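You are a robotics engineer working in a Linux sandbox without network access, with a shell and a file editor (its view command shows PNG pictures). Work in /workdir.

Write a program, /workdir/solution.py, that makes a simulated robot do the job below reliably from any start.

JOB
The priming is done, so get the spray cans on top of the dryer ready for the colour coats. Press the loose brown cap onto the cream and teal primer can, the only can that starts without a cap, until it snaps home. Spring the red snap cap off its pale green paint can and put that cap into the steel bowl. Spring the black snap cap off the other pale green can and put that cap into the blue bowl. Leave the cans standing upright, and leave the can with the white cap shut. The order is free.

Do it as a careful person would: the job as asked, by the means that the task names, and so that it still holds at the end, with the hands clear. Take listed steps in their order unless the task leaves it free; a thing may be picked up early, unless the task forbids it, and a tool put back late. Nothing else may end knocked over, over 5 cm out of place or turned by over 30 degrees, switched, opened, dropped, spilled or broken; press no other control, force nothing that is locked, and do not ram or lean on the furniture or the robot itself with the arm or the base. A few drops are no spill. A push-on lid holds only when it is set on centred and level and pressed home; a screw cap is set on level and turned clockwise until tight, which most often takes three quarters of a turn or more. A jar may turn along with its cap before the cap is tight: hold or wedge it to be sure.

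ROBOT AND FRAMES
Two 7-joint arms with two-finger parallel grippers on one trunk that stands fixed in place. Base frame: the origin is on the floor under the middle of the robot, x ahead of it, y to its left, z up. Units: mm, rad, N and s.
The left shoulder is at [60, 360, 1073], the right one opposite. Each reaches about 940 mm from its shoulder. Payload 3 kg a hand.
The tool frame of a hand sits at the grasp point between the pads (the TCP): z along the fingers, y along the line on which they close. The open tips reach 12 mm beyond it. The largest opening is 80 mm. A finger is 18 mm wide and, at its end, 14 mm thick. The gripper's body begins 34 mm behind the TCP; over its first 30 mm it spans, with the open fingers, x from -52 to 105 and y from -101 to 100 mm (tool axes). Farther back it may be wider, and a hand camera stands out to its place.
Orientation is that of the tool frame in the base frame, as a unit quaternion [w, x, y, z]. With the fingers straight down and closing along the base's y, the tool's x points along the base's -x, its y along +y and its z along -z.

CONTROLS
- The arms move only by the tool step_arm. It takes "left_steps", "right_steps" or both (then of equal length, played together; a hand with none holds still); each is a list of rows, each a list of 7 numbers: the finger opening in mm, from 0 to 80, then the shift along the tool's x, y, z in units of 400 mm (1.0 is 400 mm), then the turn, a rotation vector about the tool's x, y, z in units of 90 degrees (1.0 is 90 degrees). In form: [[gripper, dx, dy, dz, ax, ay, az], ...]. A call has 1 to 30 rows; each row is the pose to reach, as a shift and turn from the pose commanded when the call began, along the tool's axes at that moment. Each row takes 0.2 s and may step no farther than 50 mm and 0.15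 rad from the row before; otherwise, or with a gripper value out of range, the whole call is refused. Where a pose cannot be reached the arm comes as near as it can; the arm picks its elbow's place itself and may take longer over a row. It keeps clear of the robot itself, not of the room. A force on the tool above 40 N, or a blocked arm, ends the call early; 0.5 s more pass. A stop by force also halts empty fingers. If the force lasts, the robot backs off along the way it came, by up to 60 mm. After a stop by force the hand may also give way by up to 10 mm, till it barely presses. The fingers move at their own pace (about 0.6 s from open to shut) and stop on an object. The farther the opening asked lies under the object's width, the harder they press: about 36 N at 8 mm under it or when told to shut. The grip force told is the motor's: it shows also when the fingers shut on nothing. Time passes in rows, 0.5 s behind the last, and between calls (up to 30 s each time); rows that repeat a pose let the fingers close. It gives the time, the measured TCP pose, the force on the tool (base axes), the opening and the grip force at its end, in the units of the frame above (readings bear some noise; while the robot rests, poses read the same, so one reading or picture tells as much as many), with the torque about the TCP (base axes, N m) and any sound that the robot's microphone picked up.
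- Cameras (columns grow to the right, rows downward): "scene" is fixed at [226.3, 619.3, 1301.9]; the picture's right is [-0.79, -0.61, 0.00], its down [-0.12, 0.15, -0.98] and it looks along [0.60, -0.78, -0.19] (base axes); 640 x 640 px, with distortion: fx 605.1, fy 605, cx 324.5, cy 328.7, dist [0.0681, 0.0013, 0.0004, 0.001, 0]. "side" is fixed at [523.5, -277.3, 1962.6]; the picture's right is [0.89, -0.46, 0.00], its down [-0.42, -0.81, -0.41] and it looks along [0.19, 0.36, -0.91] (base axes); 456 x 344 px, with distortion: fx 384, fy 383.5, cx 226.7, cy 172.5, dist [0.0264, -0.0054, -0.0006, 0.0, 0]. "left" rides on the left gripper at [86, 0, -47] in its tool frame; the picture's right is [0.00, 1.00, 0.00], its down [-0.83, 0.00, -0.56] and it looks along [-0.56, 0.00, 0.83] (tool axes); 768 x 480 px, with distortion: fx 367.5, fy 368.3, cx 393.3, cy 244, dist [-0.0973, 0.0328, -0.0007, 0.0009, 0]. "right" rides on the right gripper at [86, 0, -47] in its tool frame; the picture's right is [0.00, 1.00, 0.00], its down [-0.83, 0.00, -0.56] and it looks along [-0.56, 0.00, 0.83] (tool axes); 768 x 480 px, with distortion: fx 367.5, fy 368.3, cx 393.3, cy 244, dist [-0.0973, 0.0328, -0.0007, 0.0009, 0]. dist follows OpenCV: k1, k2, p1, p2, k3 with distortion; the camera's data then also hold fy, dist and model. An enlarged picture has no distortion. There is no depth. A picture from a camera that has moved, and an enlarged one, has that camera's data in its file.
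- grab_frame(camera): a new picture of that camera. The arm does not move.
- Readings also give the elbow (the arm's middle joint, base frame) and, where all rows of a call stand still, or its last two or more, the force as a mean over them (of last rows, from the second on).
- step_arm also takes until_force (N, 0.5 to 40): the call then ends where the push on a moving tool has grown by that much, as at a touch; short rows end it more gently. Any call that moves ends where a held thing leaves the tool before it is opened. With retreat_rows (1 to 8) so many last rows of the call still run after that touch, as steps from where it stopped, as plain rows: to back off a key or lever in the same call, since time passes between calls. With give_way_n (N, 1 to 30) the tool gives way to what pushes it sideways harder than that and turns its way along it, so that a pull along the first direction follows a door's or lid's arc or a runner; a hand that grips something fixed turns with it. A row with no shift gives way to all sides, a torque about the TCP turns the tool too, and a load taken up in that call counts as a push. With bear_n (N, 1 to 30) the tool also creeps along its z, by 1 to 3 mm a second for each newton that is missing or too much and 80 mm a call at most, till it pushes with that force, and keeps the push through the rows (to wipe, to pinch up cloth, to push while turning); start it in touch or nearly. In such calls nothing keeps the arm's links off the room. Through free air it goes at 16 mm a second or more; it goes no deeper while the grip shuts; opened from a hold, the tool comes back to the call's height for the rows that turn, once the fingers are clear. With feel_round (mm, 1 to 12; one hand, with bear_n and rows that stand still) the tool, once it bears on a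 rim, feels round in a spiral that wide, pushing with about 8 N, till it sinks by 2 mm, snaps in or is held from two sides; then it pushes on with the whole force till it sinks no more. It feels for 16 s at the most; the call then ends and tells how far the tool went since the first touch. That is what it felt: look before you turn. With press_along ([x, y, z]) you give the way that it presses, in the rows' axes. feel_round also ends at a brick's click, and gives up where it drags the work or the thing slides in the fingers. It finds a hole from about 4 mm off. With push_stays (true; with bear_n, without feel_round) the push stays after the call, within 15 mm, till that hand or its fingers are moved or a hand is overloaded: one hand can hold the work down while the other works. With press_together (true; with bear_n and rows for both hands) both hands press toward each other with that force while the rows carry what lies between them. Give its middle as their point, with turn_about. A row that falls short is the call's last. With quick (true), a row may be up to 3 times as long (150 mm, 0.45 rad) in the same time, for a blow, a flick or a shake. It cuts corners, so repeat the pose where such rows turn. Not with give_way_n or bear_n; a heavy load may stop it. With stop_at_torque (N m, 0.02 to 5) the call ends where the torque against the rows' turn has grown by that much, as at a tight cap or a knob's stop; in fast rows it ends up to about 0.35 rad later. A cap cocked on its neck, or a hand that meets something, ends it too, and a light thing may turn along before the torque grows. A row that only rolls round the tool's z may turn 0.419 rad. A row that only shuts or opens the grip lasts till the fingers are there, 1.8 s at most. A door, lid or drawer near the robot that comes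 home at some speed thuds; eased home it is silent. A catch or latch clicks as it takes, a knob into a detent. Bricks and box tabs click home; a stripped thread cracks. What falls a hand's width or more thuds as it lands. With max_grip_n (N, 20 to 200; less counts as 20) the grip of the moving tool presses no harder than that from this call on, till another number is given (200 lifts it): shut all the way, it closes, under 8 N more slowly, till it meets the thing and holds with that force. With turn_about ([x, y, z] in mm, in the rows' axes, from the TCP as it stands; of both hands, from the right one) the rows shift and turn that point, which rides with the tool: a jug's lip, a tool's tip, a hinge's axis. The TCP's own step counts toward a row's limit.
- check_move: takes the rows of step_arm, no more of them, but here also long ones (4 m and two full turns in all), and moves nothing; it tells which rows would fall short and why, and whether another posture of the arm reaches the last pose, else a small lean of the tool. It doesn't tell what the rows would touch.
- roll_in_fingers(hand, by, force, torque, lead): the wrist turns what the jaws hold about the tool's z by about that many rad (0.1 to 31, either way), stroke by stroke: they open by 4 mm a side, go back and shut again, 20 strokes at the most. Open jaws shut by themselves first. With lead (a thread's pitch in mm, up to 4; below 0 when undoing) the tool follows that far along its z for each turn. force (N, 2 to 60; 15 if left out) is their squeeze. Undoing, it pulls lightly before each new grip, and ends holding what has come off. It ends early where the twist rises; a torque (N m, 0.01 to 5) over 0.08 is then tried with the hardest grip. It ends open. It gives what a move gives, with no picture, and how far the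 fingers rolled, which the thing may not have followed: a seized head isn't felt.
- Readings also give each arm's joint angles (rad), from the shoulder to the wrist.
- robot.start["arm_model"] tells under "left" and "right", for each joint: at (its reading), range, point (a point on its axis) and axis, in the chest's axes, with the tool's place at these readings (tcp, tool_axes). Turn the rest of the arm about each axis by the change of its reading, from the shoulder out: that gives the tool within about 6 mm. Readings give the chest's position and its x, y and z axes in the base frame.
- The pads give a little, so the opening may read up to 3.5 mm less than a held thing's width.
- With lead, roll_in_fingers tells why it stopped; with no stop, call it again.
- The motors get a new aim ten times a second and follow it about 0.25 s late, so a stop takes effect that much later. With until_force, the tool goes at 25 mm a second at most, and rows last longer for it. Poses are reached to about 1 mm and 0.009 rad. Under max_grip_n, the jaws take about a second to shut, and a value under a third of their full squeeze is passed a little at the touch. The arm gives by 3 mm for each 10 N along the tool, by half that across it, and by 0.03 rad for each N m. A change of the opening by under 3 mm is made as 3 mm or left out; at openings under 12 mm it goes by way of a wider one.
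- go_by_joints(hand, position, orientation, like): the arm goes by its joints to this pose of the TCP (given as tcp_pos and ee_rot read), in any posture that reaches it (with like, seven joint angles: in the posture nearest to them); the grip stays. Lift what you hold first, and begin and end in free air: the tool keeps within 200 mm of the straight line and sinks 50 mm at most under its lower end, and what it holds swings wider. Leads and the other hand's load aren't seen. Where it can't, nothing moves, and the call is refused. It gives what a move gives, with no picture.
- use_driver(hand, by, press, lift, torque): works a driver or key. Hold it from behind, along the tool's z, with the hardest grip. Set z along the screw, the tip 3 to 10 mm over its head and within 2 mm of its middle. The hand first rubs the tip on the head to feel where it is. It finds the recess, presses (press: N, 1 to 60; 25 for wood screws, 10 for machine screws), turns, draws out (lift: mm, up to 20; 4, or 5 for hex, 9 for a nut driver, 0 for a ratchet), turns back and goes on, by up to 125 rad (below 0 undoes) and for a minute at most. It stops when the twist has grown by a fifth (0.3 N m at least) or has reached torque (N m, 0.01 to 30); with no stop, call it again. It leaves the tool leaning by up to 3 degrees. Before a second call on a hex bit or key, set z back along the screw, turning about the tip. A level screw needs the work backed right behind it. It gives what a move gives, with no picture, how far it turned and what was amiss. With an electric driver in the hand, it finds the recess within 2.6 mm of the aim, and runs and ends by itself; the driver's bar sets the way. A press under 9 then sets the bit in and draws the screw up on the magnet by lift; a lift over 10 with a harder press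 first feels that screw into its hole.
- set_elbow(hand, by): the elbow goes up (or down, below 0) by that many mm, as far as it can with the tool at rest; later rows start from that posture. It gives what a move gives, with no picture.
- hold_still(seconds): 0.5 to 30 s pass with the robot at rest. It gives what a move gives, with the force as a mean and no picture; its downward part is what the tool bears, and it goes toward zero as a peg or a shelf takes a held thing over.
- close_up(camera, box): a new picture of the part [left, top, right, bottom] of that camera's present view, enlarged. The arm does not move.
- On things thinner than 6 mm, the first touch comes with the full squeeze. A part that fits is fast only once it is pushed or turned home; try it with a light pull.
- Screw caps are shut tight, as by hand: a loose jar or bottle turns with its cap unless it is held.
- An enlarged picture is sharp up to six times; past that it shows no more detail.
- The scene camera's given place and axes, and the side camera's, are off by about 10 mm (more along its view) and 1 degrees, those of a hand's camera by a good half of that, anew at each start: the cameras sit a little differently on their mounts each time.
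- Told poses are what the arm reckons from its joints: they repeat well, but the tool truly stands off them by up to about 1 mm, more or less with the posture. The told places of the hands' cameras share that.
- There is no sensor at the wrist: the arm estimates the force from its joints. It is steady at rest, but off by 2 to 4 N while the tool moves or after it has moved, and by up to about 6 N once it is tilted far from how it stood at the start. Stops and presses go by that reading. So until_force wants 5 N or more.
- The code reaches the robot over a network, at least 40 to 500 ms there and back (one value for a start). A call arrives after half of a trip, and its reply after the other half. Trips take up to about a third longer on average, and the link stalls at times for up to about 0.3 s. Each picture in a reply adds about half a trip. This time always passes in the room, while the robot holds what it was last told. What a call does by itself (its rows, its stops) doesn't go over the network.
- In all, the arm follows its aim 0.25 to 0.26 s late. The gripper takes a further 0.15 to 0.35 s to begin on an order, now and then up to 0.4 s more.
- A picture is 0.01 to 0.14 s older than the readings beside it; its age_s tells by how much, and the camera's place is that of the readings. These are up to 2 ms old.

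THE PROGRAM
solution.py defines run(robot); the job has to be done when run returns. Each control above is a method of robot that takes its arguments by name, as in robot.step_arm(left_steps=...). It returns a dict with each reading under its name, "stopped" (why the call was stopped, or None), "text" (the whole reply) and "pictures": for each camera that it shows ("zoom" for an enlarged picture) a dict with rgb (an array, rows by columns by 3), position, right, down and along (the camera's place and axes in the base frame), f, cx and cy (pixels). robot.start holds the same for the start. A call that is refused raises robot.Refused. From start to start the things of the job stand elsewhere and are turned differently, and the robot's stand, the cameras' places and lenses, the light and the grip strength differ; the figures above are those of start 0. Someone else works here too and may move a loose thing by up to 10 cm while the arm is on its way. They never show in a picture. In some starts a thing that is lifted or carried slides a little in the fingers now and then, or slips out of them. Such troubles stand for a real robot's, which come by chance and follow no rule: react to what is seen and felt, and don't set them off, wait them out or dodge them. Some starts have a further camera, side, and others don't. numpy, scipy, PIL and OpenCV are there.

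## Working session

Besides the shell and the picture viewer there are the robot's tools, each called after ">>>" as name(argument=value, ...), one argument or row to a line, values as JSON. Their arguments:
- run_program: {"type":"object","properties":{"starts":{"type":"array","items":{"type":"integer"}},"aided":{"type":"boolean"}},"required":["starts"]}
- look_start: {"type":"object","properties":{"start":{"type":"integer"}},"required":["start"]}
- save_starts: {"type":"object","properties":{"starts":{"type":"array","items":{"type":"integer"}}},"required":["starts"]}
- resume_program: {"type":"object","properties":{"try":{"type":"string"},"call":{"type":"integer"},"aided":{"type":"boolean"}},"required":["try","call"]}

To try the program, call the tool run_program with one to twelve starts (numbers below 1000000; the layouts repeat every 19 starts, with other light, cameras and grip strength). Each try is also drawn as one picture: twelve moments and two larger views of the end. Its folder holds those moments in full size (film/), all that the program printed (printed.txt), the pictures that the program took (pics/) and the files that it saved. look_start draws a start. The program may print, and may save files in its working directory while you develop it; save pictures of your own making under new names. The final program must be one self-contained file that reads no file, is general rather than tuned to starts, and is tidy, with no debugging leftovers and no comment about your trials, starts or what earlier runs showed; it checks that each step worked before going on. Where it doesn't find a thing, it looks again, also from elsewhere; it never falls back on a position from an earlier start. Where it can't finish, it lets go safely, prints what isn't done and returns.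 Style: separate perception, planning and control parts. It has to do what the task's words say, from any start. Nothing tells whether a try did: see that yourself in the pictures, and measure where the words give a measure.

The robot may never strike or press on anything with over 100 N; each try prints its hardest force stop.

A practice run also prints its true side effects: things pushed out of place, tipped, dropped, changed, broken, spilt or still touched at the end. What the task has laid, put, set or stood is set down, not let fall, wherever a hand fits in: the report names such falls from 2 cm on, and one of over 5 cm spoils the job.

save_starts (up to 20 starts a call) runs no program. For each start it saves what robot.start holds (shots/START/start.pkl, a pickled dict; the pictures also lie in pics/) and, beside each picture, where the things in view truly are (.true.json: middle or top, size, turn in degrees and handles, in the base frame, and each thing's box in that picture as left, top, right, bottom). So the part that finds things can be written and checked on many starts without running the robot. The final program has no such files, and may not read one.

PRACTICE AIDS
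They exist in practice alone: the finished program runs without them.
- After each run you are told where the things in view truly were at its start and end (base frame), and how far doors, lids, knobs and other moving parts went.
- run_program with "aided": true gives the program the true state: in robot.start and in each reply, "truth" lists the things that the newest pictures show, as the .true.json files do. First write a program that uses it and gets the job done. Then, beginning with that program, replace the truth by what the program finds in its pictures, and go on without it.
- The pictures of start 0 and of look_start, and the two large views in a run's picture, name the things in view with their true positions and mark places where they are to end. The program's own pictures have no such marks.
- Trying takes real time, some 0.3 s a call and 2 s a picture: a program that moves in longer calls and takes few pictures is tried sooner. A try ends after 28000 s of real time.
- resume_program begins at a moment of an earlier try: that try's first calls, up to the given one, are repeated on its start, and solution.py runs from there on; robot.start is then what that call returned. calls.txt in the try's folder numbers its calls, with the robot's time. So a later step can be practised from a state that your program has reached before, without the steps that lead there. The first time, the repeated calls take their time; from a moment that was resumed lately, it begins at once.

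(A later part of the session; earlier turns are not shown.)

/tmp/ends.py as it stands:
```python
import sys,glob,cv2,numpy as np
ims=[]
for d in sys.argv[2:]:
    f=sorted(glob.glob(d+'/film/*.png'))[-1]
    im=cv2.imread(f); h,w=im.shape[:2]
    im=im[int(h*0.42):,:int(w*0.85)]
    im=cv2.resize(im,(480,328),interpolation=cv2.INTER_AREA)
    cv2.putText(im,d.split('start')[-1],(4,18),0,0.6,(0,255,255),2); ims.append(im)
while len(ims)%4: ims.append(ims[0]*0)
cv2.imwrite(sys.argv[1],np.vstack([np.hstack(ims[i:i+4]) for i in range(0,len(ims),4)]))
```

>>> run_program(
  starts=[1909,1910,1911,1912,1913,1914,1915,1916,1917,1918],
)

```text
start 1909: the program ran to its end; ended at 360 s after 213 calls; force stops 0; side effects: none; picture: runs/025_start1909/film.png
truly, at the start (base frame, mm): primer can middle [634.0, 127.0, 1007.0], turned -36.0 degrees; red paint can middle [631.0, -261.0, 1023.0], turned -136.0 degrees; red paint can cap middle [631.0, -261.0, 1116.0], turned -136.0 degrees; dog food bowl middle [830.0, -143.0, 935.0], turned -138.0 degrees; black paint can middle [636.0, 10.0, 1007.0], turned 152.0 degrees; black paint can cap middle [636.0, 10.0, 1084.0], turned 152.0 degrees; dog water bowl middle [896.0, 103.0, 938.0], turned -88.0 degrees; primer can cap middle [610.0, 260.0, 934.0], turned 0.0 degrees; fabric rinse bottle cap middle [585.0, 570.0, 1146.0], turned -48.0 degrees; fabric rinse bottle middle [585.0, 570.0, 1069.0], turned -48.0 degrees; white pressing cloth middle [736.0, 448.0, 995.0], its own corners [[705.0, 289.0, 937.0], [802.0, 439.0, 970.0], [815.0, 594.0, 971.0], [594.0, 516.0, 971.0]], 51% lying open; stain spray middle [690.0, 570.0, 1083.0], turned -110.0 degrees
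truly, at the end (base frame, mm): primer can middle [634.0, 127.0, 1007.0], turned -36.0 degrees; red paint can middle [630.0, -261.0, 1023.0], turned -137.0 degrees; red paint can cap middle [829.0, -146.0, 938.0], turned -31.0 degrees; dog food bowl middle [830.0, -143.0, 935.0], turned -138.0 degrees; black paint can middle [636.0, 9.0, 1007.0], turned 153.0 degrees; black paint can cap middle [887.0, 102.0, 938.0], turned -100.0 degrees; dog water bowl middle [896.0, 103.0, 938.0], turned -88.0 degrees
truly, parts that move: dryer door turns from 0 (shut) to 130 (open) degrees: 0 at the start, 0 to 0 on the way, 0 at the end; dryer heat dial turns from 0 (shut) to 100 (open) degrees: 50 at the start, 50 to 50 on the way, 50 at the end; dryer start button slides from 0 (shut) to 4 (open) mm: -0 at the start, -0 to -0 on the way, -0 at the end; dryer timer turns from 0 (shut) to 150 (open) degrees: 0 at the start, 0 to 0 on the way, 0 at the end; washer start button slides from 0 (shut) to 4 (open) mm: -0 at the start, -0 to -0 on the way, -0 at the end; washer power button slides from 0 (shut) to 4 (open) mm: -0 at the start, -0 to -0 on the way, -0 at the end
The job is done.

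start 1910: the program ran to its end; ended at 369 s after 226 calls; force stops 0; side effects: none; picture: runs/025_start1910/film.png
truly, at the start (base frame, mm): primer can middle [700.0, 179.0, 1007.0], turned 24.0 degrees; red paint can middle [504.0, -229.0, 1023.0], turned -176.0 degrees; red paint can cap middle [504.0, -229.0, 1116.0], turned -176.0 degrees; dog food bowl middle [705.0, -221.0, 935.0], turned 147.0 degrees; black paint can middle [537.0, 85.0, 1007.0], turned -130.0 degrees; black paint can cap middle [537.0, 85.0, 1084.0], turned -130.0 degrees; dog water bowl middle [881.0, 53.0, 938.0], turned 176.0 degrees; primer can cap middle [510.0, 210.0, 934.0], turned 0.0 degrees; fabric rinse bottle cap middle [485.0, 520.0, 1146.0], turned -48.0 degrees; white pressing cloth middle [636.0, 398.0, 995.0], its own corners [[605.0, 239.0, 937.0], [702.0, 389.0, 970.0], [715.0, 544.0, 971.0], [494.0, 466.0, 971.0]], 51% lying open; seal conditioner can cap middle [840.0, 200.0, 1091.0], turned 0.0 degrees; bleach jug middle [759.0, 379.0, 1090.0], turned -55.0 degrees; fabric rinse bottle middle [485.0, 520.0, 1069.0], turned -48.0 degrees
truly, at the end (base frame, mm): primer can middle [700.0, 179.0, 1007.0], turned 24.0 degrees; red paint can middle [504.0, -229.0, 1023.0], turned -175.0 degrees; red paint can cap middle [705.0, -221.0, 938.0], turned -102.0 degrees; dog food bowl middle [705.0, -221.0, 935.0], turned 147.0 degrees; black paint can middle [537.0, 85.0, 1007.0], turned -130.0 degrees; black paint can cap middle [864.0, 44.0, 938.0], turned 96.0 degrees; dog water bowl middle [881.0, 53.0, 938.0], turned 176.0 degrees; fabric rinse bottle cap middle [485.0, 520.0, 1146.0], turned -48.0 degrees
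truly, parts that move: dryer door turns from 0 (shut) to 130 (open) degrees: 0 at the start, 0 to 0 on the way, 0 at the end; dryer heat dial turns from 0 (shut) to 100 (open) degrees: 50 at the start, 50 to 50 on the way, 50 at the end; dryer start button slides from 0 (shut) to 4 (open) mm: -0 at the start, -0 to -0 on the way, -0 at the end; dryer timer turns from 0 (shut) to 150 (open) degrees: 0 at the start, 0 to 0 on the way, 0 at the end; washer start button slides from 0 (shut) to 4 (open) mm: -0 at the start, -0 to -0 on the way, -0 at the end; washer power button slides from 0 (shut) to 4 (open) mm: -0 at the start, -0 to -0 on the way, -0 at the end
The job is done.

start 1911: the program ran to its end; ended at 639 s after 318 calls; force stops 0; side effects: none; picture: runs/025_start1911/film.png
truly, at the start (base frame, mm): primer can middle [710.0, 67.0, 1007.0], turned -48.0 degrees; red paint can middle [727.0, -309.0, 1023.0], turned -74.0 degrees; red paint can cap middle [727.0, -309.0, 1116.0], turned -74.0 degrees; dog food bowl middle [931.0, -252.0, 935.0], turned -92.0 degrees; black paint can middle [664.0, -87.0, 1007.0], turned -10.0 degrees; black paint can cap middle [664.0, -87.0, 1084.0], turned -10.0 degrees; dog water bowl middle [874.0, -6.0, 938.0], turned 167.0 degrees; primer can cap middle [660.0, 160.0, 934.0], turned 0.0 degrees; fabric rinse bottle cap middle [635.0, 470.0, 1146.0], turned -48.0 degrees
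truly, at the end (base frame, mm): primer can middle [710.0, 67.0, 1007.0], turned -48.0 degrees; red paint can middle [727.0, -309.0, 1023.0], turned -75.0 degrees; red paint can cap middle [920.0, -254.0, 938.0], turned -37.0 degrees; dog food bowl middle [931.0, -252.0, 935.0], turned -92.0 degrees; black paint can middle [664.0, -88.0, 1007.0], turned -9.0 degrees; black paint can cap middle [857.0, -13.0, 938.0], turned -159.0 degrees; dog water bowl middle [874.0, -6.0, 938.0], turned 167.0 degrees
truly, parts that move: dryer heat dial turns from 0 (shut) to 100 (open) degrees: 50 at the start, 50 to 50 on the way, 50 at the end; dryer start button slides from 0 (shut) to 4 (open) mm: -0 at the start, -0 to -0 on the way, -0 at the end; dryer door turns from 0 (shut) to 130 (open) degrees: 0 at the start, 0 to 0 on the way, 0 at the end; dryer timer turns from 0 (shut) to 150 (open) degrees: 0 at the start, 0 to 0 on the way, 0 at the end; washer start button slides from 0 (shut) to 4 (open) mm: -0 at the start, -0 to -0 on the way, -0 at the end; washer power button slides from 0 (shut) to 4 (open) mm: -0 at the start, -0 to -0 on the way, -0 at the end
The job is done.

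start 1912: the program ran to its end; ended at 490 s after 264 calls; force stops 0; side effects: none; picture: runs/025_start1912/film.png
truly, at the start (base frame, mm): primer can middle [807.0, 162.0, 1007.0], turned -112.0 degrees; red paint can middle [623.0, -52.0, 1023.0], turned -109.0 degrees; red paint can cap middle [623.0, -52.0, 1116.0], turned -109.0 degrees; dog food bowl middle [964.0, -270.0, 935.0], turned -44.0 degrees; black paint can middle [622.0, 109.0, 1007.0], turned 142.0 degrees; black paint can cap middle [622.0, 109.0, 1084.0], turned 142.0 degrees; dog water bowl middle [831.0, -45.0, 938.0], turned 85.0 degrees; fabric rinse bottle cap middle [585.0, 520.0, 1146.0], turned -48.0 degrees; stain spray trigger middle [701.0, 550.0, 1150.0], turned to -0.0 degrees (shut 0.0, open 20.0); stain spray middle [690.0, 520.0, 1083.0], turned -110.0 degrees; fabric rinse bottle middle [585.0, 520.0, 1069.0], turned -48.0 degrees; white pressing cloth middle [736.0, 398.0, 995.0], its own corners [[705.0, 239.0, 937.0], [802.0, 389.0, 970.0], [815.0, 544.0, 971.0], [594.0, 466.0, 971.0]], 51% lying open; bleach jug middle [859.0, 379.0, 1090.0], turned -55.0 degrees; primer can cap middle [610.0, 210.0, 934.0], turned 0.0 degrees; laundry detergent jug cap middle [650.0, 650.0, 1239.0], turned -48.0 degrees; seal conditioner can cap middle [940.0, 200.0, 1091.0], turned 0.0 degrees
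truly, at the end (base frame, mm): primer can middle [807.0, 161.0, 1007.0], turned -113.0 degrees; red paint can middle [623.0, -54.0, 1023.0], turned -110.0 degrees; red paint can cap middle [950.0, -276.0, 938.0], turned -163.0 degrees; dog food bowl middle [964.0, -270.0, 935.0], turned -44.0 degrees; black paint can middle [623.0, 108.0, 1007.0], turned 141.0 degrees; black paint can cap middle [828.0, -56.0, 938.0], turned -170.0 degrees; dog water bowl middle [831.0, -45.0, 938.0], turned 85.0 degrees
truly, parts that move: stain spray trigger turns from 0 (shut) to 20 (open) degrees: -0 at the start, -0 to -0 on the way, -0 at the end; washer start button slides from 0 (shut) to 4 (open) mm: -0 at the start, -0 to -0 on the way, -0 at the end; dryer door turns from 0 (shut) to 130 (open) degrees: 0 at the start, 0 to 0 on the way, 0 at the end; dryer heat dial turns from 0 (shut) to 100 (open) degrees: 50 at the start, 50 to 50 on the way, 50 at the end; dryer timer turns from 0 (shut) to 150 (open) degrees: 0 at the start, 0 to 0 on the way, 0 at the end; dryer start button slides from 0 (shut) to 4 (open) mm: -0 at the start, -0 to -0 on the way, -0 at the end; washer power button slides from 0 (shut) to 4 (open) mm: -0 at the start, -0 to -0 on the way, -0 at the end
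The job is done.

start 1913: the program ran to its end; ended at 566 s after 291 calls; force stops 0; side effects: none; picture: runs/025_start1913/film.png
truly, at the start (base frame, mm): primer can middle [752.0, 187.0, 1007.0], turned -28.0 degrees; red paint can middle [661.0, 5.0, 1023.0], turned 160.0 degrees; red paint can cap middle [661.0, 5.0, 1116.0], turned 160.0 degrees; dog food bowl middle [606.0, -275.0, 935.0], turned -67.0 degrees; black paint can middle [524.0, 11.0, 1007.0], turned 64.0 degrees; black paint can cap middle [524.0, 11.0, 1084.0], turned 64.0 degrees; dog water bowl middle [891.0, 23.0, 938.0], turned 8.0 degrees; fabric rinse bottle cap middle [485.0, 520.0, 1146.0], turned -48.0 degrees; primer can cap middle [510.0, 210.0, 934.0], turned 0.0 degrees; seal conditioner can cap middle [840.0, 200.0, 1091.0], turned 0.0 degrees; stain spray trigger middle [601.0, 550.0, 1150.0], turned to -0.0 degrees (shut 0.0, open 20.0); bleach jug middle [759.0, 379.0, 1090.0], turned -55.0 degrees; white pressing cloth middle [636.0, 398.0, 995.0], its own corners [[605.0, 239.0, 937.0], [702.0, 389.0, 970.0], [715.0, 544.0, 971.0], [494.0, 466.0, 971.0]], 51% lying open; stain spray middle [590.0, 520.0, 1083.0], turned -110.0 degrees; fabric rinse bottle middle [485.0, 520.0, 1069.0], turned -48.0 degrees
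truly, at the end (base frame, mm): primer can middle [752.0, 187.0, 1007.0], turned -28.0 degrees; red paint can middle [662.0, 5.0, 1023.0], turned 160.0 degrees; red paint can cap middle [607.0, -274.0, 938.0], turned 171.0 degrees; dog food bowl middle [606.0, -275.0, 935.0], turned -67.0 degrees; black paint can middle [525.0, 10.0, 1007.0], turned 63.0 degrees; black paint can cap middle [881.0, 19.0, 938.0], turned -137.0 degrees; dog water bowl middle [891.0, 23.0, 938.0], turned 8.0 degrees; fabric rinse bottle cap middle [485.0, 520.0, 1146.0], turned -48.0 degrees
truly, parts that move: stain spray trigger turns from 0 (shut) to 20 (open) degrees: -0 at the start, -0 to -0 on the way, -0 at the end; dryer timer turns from 0 (shut) to 150 (open) degrees: 0 at the start, 0 to 0 on the way, 0 at the end; dryer heat dial turns from 0 (shut) to 100 (open) degrees: 50 at the start, 50 to 50 on the way, 50 at the end; dryer start button slides from 0 (shut) to 4 (open) mm: -0 at the start, -0 to -0 on the way, -0 at the end; washer start button slides from 0 (shut) to 4 (open) mm: -0 at the start, -0 to -0 on the way, -0 at the end; dryer door turns from 0 (shut) to 130 (open) degrees: 0 at the start, 0 to 0 on the way, 0 at the end; washer power button slides from 0 (shut) to 4 (open) mm: -0 at the start, -0 to -0 on the way, -0 at the end
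Trouble: the right hand has no way to the red can's side.
The job is done.

start 1914: the program ran to its end; ended at 439 s after 210 calls; force stops 0; side effects: none; picture: runs/025_start1914/film.png
truly, at the start (base frame, mm): primer can middle [776.0, 234.0, 1007.0], turned -72.0 degrees; red paint can middle [579.0, -10.0, 1023.0], turned -37.0 degrees; red paint can cap middle [579.0, -10.0, 1116.0], turned -37.0 degrees; dog food bowl middle [761.0, -156.0, 935.0], turned -57.0 degrees; black paint can middle [587.0, 135.0, 1007.0], turned 136.0 degrees; black paint can cap middle [587.0, 135.0, 1084.0], turned 136.0 degrees; dog water bowl middle [743.0, 76.0, 938.0], turned -3.0 degrees; fabric rinse bottle cap middle [535.0, 570.0, 1146.0], turned -48.0 degrees; primer can cap middle [560.0, 260.0, 934.0], turned 0.0 degrees
truly, at the end (base frame, mm): primer can middle [776.0, 234.0, 1007.0], turned -72.0 degrees; red paint can middle [579.0, -10.0, 1023.0], turned -37.0 degrees; red paint can cap middle [762.0, -156.0, 938.0], turned -24.0 degrees; dog food bowl middle [761.0, -156.0, 935.0], turned -57.0 degrees; black paint can middle [587.0, 136.0, 1007.0], turned 136.0 degrees; black paint can cap middle [742.0, 75.0, 938.0], turned 170.0 degrees; dog water bowl middle [743.0, 76.0, 938.0], turned -3.0 degrees
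truly, parts that move: dryer door turns from 0 (shut) to 130 (open) degrees: 0 at the start, 0 to 0 on the way, 0 at the end; dryer heat dial turns from 0 (shut) to 100 (open) degrees: 50 at the start, 50 to 50 on the way, 50 at the end; dryer start button slides from 0 (shut) to 4 (open) mm: -0 at the start, -0 to -0 on the way, -0 at the end; dryer timer turns from 0 (shut) to 150 (open) degrees: 0 at the start, 0 to 0 on the way, 0 at the end; washer start button slides from 0 (shut) to 4 (open) mm: -0 at the start, -0 to -0 on the way, -0 at the end; washer power button slides from 0 (shut) to 4 (open) mm: -0 at the start, -0 to -0 on the way, -0 at the end
The job is done.

start 1915: the program ran to its end; ended at 373 s after 213 calls; force stops 0; side effects: none; picture: runs/025_start1915/film.png
truly, at the start (base frame, mm): primer can middle [897.0, 192.0, 1007.0], turned -28.0 degrees; red paint can middle [669.0, -262.0, 1023.0], turned -97.0 degrees; red paint can cap middle [669.0, -262.0, 1116.0], turned -97.0 degrees; dog food bowl middle [853.0, -220.0, 935.0], turned 175.0 degrees; black paint can middle [636.0, 34.0, 1007.0], turned -12.0 degrees; black paint can cap middle [636.0, 34.0, 1084.0], turned -12.0 degrees; dog water bowl middle [814.0, -6.0, 938.0], turned -93.0 degrees
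truly, at the end (base frame, mm): primer can middle [897.0, 192.0, 1007.0], turned -28.0 degrees; red paint can middle [669.0, -262.0, 1023.0], turned -97.0 degrees; red paint can cap middle [852.0, -216.0, 938.0], turned -125.0 degrees; dog food bowl middle [853.0, -220.0, 935.0], turned 175.0 degrees; black paint can middle [635.0, 34.0, 1007.0], turned -12.0 degrees; black paint can cap middle [809.0, -16.0, 938.0], turned -46.0 degrees; dog water bowl middle [814.0, -6.0, 938.0], turned -93.0 degrees
truly, parts that move: dryer door turns from 0 (shut) to 130 (open) degrees: 0 at the start, 0 to 0 on the way, 0 at the end; dryer heat dial turns from 0 (shut) to 100 (open) degrees: 50 at the start, 50 to 50 on the way, 50 at the end; dryer start button slides from 0 (shut) to 4 (open) mm: -0 at the start, -0 to -0 on the way, -0 at the end; dryer timer turns from 0 (shut) to 150 (open) degrees: 0 at the start, 0 to 0 on the way, 0 at the end; washer power button slides from 0 (shut) to 4 (open) mm: -0 at the start, -0 to -0 on the way, -0 at the end; washer start button slides from 0 (shut) to 4 (open) mm: -0 at the start, -0 to -0 on the way, -0 at the end
The job is done.

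start 1916: the program ran to its end; ended at 571 s after 278 calls; force stops 0; side effects: none; picture: runs/025_start1916/film.png
truly, at the start (base frame, mm): primer can middle [760.0, 145.0, 1007.0], turned -2.0 degrees; red paint can middle [636.0, -105.0, 1023.0], turned -92.0 degrees; red paint can cap middle [636.0, -105.0, 1116.0], turned -92.0 degrees; dog food bowl middle [943.0, -249.0, 935.0], turned 11.0 degrees; black paint can middle [654.0, 26.0, 1007.0], turned -44.0 degrees; black paint can cap middle [654.0, 26.0, 1084.0], turned -44.0 degrees; dog water bowl middle [914.0, 0.0, 938.0], turned -80.0 degrees; fabric rinse bottle cap middle [635.0, 470.0, 1146.0], turned -48.0 degrees; fabric rinse bottle middle [635.0, 470.0, 1069.0], turned -48.0 degrees; stain spray trigger middle [751.0, 500.0, 1150.0], turned to -0.0 degrees (shut 0.0, open 20.0); primer can cap middle [660.0, 160.0, 934.0], turned 0.0 degrees; stain spray middle [740.0, 470.0, 1083.0], turned -110.0 degrees; laundry detergent jug cap middle [700.0, 600.0, 1239.0], turned -48.0 degrees
truly, at the end (base frame, mm): primer can middle [760.0, 145.0, 1007.0], turned -2.0 degrees; red paint can middle [637.0, -106.0, 1023.0], turned -92.0 degrees; red paint can cap middle [932.0, -251.0, 938.0], turned -162.0 degrees; dog food bowl middle [943.0, -249.0, 935.0], turned 11.0 degrees; black paint can middle [643.0, 59.0, 1007.0], turned -45.0 degrees; black paint can cap middle [926.0, 22.0, 938.0], turned -41.0 degrees; dog water bowl middle [914.0, 0.0, 938.0], turned -80.0 degrees
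truly, parts that move: stain spray trigger turns from 0 (shut) to 20 (open) degrees: -0 at the start, -0 to -0 on the way, -0 at the end; dryer door turns from 0 (shut) to 130 (open) degrees: 0 at the start, 0 to 0 on the way, 0 at the end; washer start button slides from 0 (shut) to 4 (open) mm: -0 at the start, -0 to -0 on the way, -0 at the end; dryer heat dial turns from 0 (shut) to 100 (open) degrees: 50 at the start, 50 to 50 on the way, 50 at the end; dryer start button slides from 0 (shut) to 4 (open) mm: -0 at the start, -0 to -0 on the way, -0 at the end; dryer timer turns from 0 (shut) to 150 (open) degrees: 0 at the start, 0 to 0 on the way, 0 at the end; washer power button slides from 0 (shut) to 4 (open) mm: -0 at the start, -0 to -0 on the way, -0 at the end
The job is done.

start 1917: the program ran to its end; ended at 442 s after 226 calls; force stops 0; side effects: none; picture: runs/025_start1917/film.png
truly, at the start (base frame, mm): primer can middle [772.0, 131.0, 1007.0], turned 14.0 degrees; red paint can middle [624.0, -316.0, 1023.0], turned 104.0 degrees; red paint can cap middle [624.0, -316.0, 1116.0], turned 104.0 degrees; dog food bowl middle [816.0, -289.0, 935.0], turned -59.0 degrees; black paint can middle [561.0, 11.0, 1007.0], turned -127.0 degrees; black paint can cap middle [561.0, 11.0, 1084.0], turned -127.0 degrees; dog water bowl middle [862.0, -17.0, 938.0], turned -174.0 degrees; fabric rinse bottle cap middle [535.0, 470.0, 1146.0], turned -48.0 degrees; primer can cap middle [560.0, 160.0, 934.0], turned 0.0 degrees; stain spray trigger middle [651.0, 500.0, 1150.0], turned to -0.0 degrees (shut 0.0, open 20.0); fabric rinse bottle middle [535.0, 470.0, 1069.0], turned -48.0 degrees; stain spray middle [640.0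, 470.0, 1083.0], turned -110.0 degrees; white pressing cloth middle [686.0, 348.0, 995.0], its own corners [[655.0, 189.0, 937.0], [752.0, 339.0, 970.0], [765.0, 494.0, 971.0], [544.0, 416.0, 971.0]], 51% lying open; laundry detergent jug cap middle [600.0, 600.0, 1239.0], turned -48.0 degrees; bleach jug middle [809.0, 329.0, 1090.0], turned -55.0 degrees
truly, at the end (base frame, mm): primer can middle [772.0, 131.0, 1007.0], turned 14.0 degrees; red paint can middle [624.0, -317.0, 1023.0], turned 104.0 degrees; red paint can cap middle [816.0, -289.0, 938.0], turned 71.0 degrees; dog food bowl middle [816.0, -289.0, 935.0], turned -59.0 degrees; black paint can middle [560.0, 10.0, 1007.0], turned -127.0 degrees; black paint can cap middle [862.0, -16.0, 938.0], turned 1.0 degrees; dog water bowl middle [862.0, -17.0, 938.0], turned -174.0 degrees
truly, parts that move: stain spray trigger turns from 0 (shut) to 20 (open) degrees: -0 at the start, -0 to -0 on the way, -0 at the end; dryer door turns from 0 (shut) to 130 (open) degrees: 0 at the start, 0 to 0 on the way, 0 at the end; dryer start button slides from 0 (shut) to 4 (open) mm: -0 at the start, -0 to -0 on the way, -0 at the end; dryer heat dial turns from 0 (shut) to 100 (open) degrees: 50 at the start, 50 to 50 on the way, 50 at the end; dryer timer turns from 0 (shut) to 150 (open) degrees: 0 at the start, 0 to 0 on the way, 0 at the end; washer start button slides from 0 (shut) to 4 (open) mm: -0 at the start, -0 to -0 on the way, -0 at the end; washer power button slides from 0 (shut) to 4 (open) mm: -0 at the start, -0 to -0 on the way, -0 at the end
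The job is done.

start 1918: the program ran to its end; ended at 426 s after 236 calls; force stops 0; side effects: none; picture: runs/025_start1918/film.png
truly, at the start (base frame, mm): primer can middle [693.0, 132.0, 1007.0], turned -7.0 degrees; red paint can middle [664.0, -287.0, 1023.0], turned 108.0 degrees; red paint can cap middle [664.0, -287.0, 1116.0], turned 108.0 degrees; dog food bowl middle [846.0, -223.0, 935.0], turned -112.0 degrees; black paint can middle [738.0, 28.0, 1007.0], turned 178.0 degrees; black paint can cap middle [738.0, 28.0, 1084.0], turned 178.0 degrees; dog water bowl middle [880.0, 80.0, 938.0], turned 0.0 degrees
truly, at the end (base frame, mm): primer can middle [670.0, 120.0, 1007.0], turned -8.0 degrees; red paint can middle [665.0, -286.0, 1023.0], turned 107.0 degrees; red paint can cap middle [838.0, -216.0, 938.0], turned 157.0 degrees; dog food bowl middle [846.0, -223.0, 935.0], turned -112.0 degrees; black paint can middle [738.0, 27.0, 1007.0], turned 179.0 degrees; black paint can cap middle [875.0, 91.0, 938.0], turned -139.0 degrees; dog water bowl middle [880.0, 80.0, 938.0], turned 0.0 degrees
truly, parts that move: dryer heat dial turns from 0 (shut) to 100 (open) degrees: 50 at the start, 50 to 50 on the way, 50 at the end; dryer start button slides from 0 (shut) to 4 (open) mm: -0 at the start, -0 to -0 on the way, -0 at the end; dryer door turns from 0 (shut) to 130 (open) degrees: 0 at the start, 0 to 0 on the way, 0 at the end; dryer timer turns from 0 (shut) to 150 (open) degrees: 0 at the start, 0 to 0 on the way, 0 at the end; washer start button slides from 0 (shut) to 4 (open) mm: -0 at the start, -0 to -0 on the way, -0 at the end; washer power button slides from 0 (shut) to 4 (open) mm: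 -0 at the start, -0 to -0 on the way, -0 at the end
The job is done.
```

```bash
cd /workdir && cmp solution.py runs/025_start1918/solution.py && echo same && python /tmp/ends.py /tmp/ends3.png runs/024_* runs/025_* && python - <<'E'
import cv2
im=cv2.imread('/tmp/ends3.png'); cv2.imwrite('/tmp/ends3.png',cv2.resize(im,None,fx=.8,fy=.8,interpolation=cv2.INTER_AREA))
E
grep -nE "open\(|pickle|truth|imwrite|TODO|trial|debug" solution.py; awk 'length>120' solution.py | wc -l
```

```text
same
0
```

View /tmp/ends3.png

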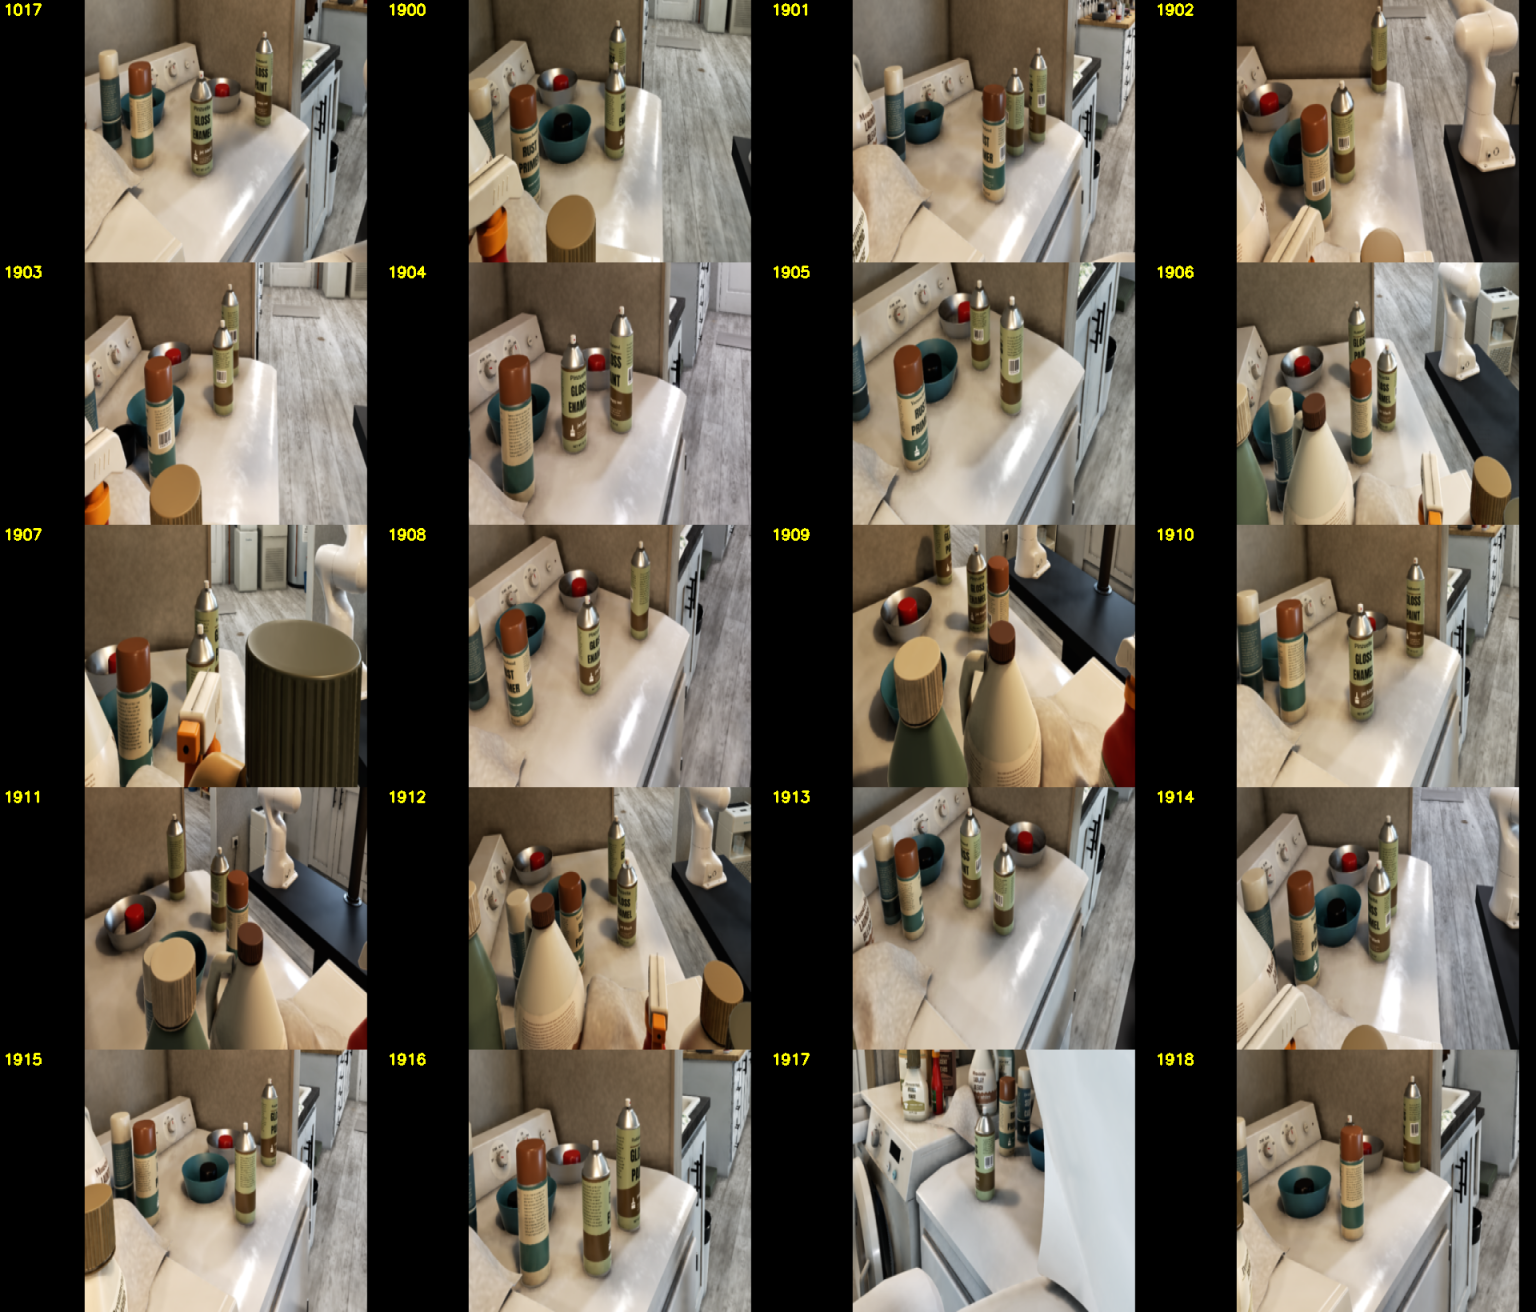

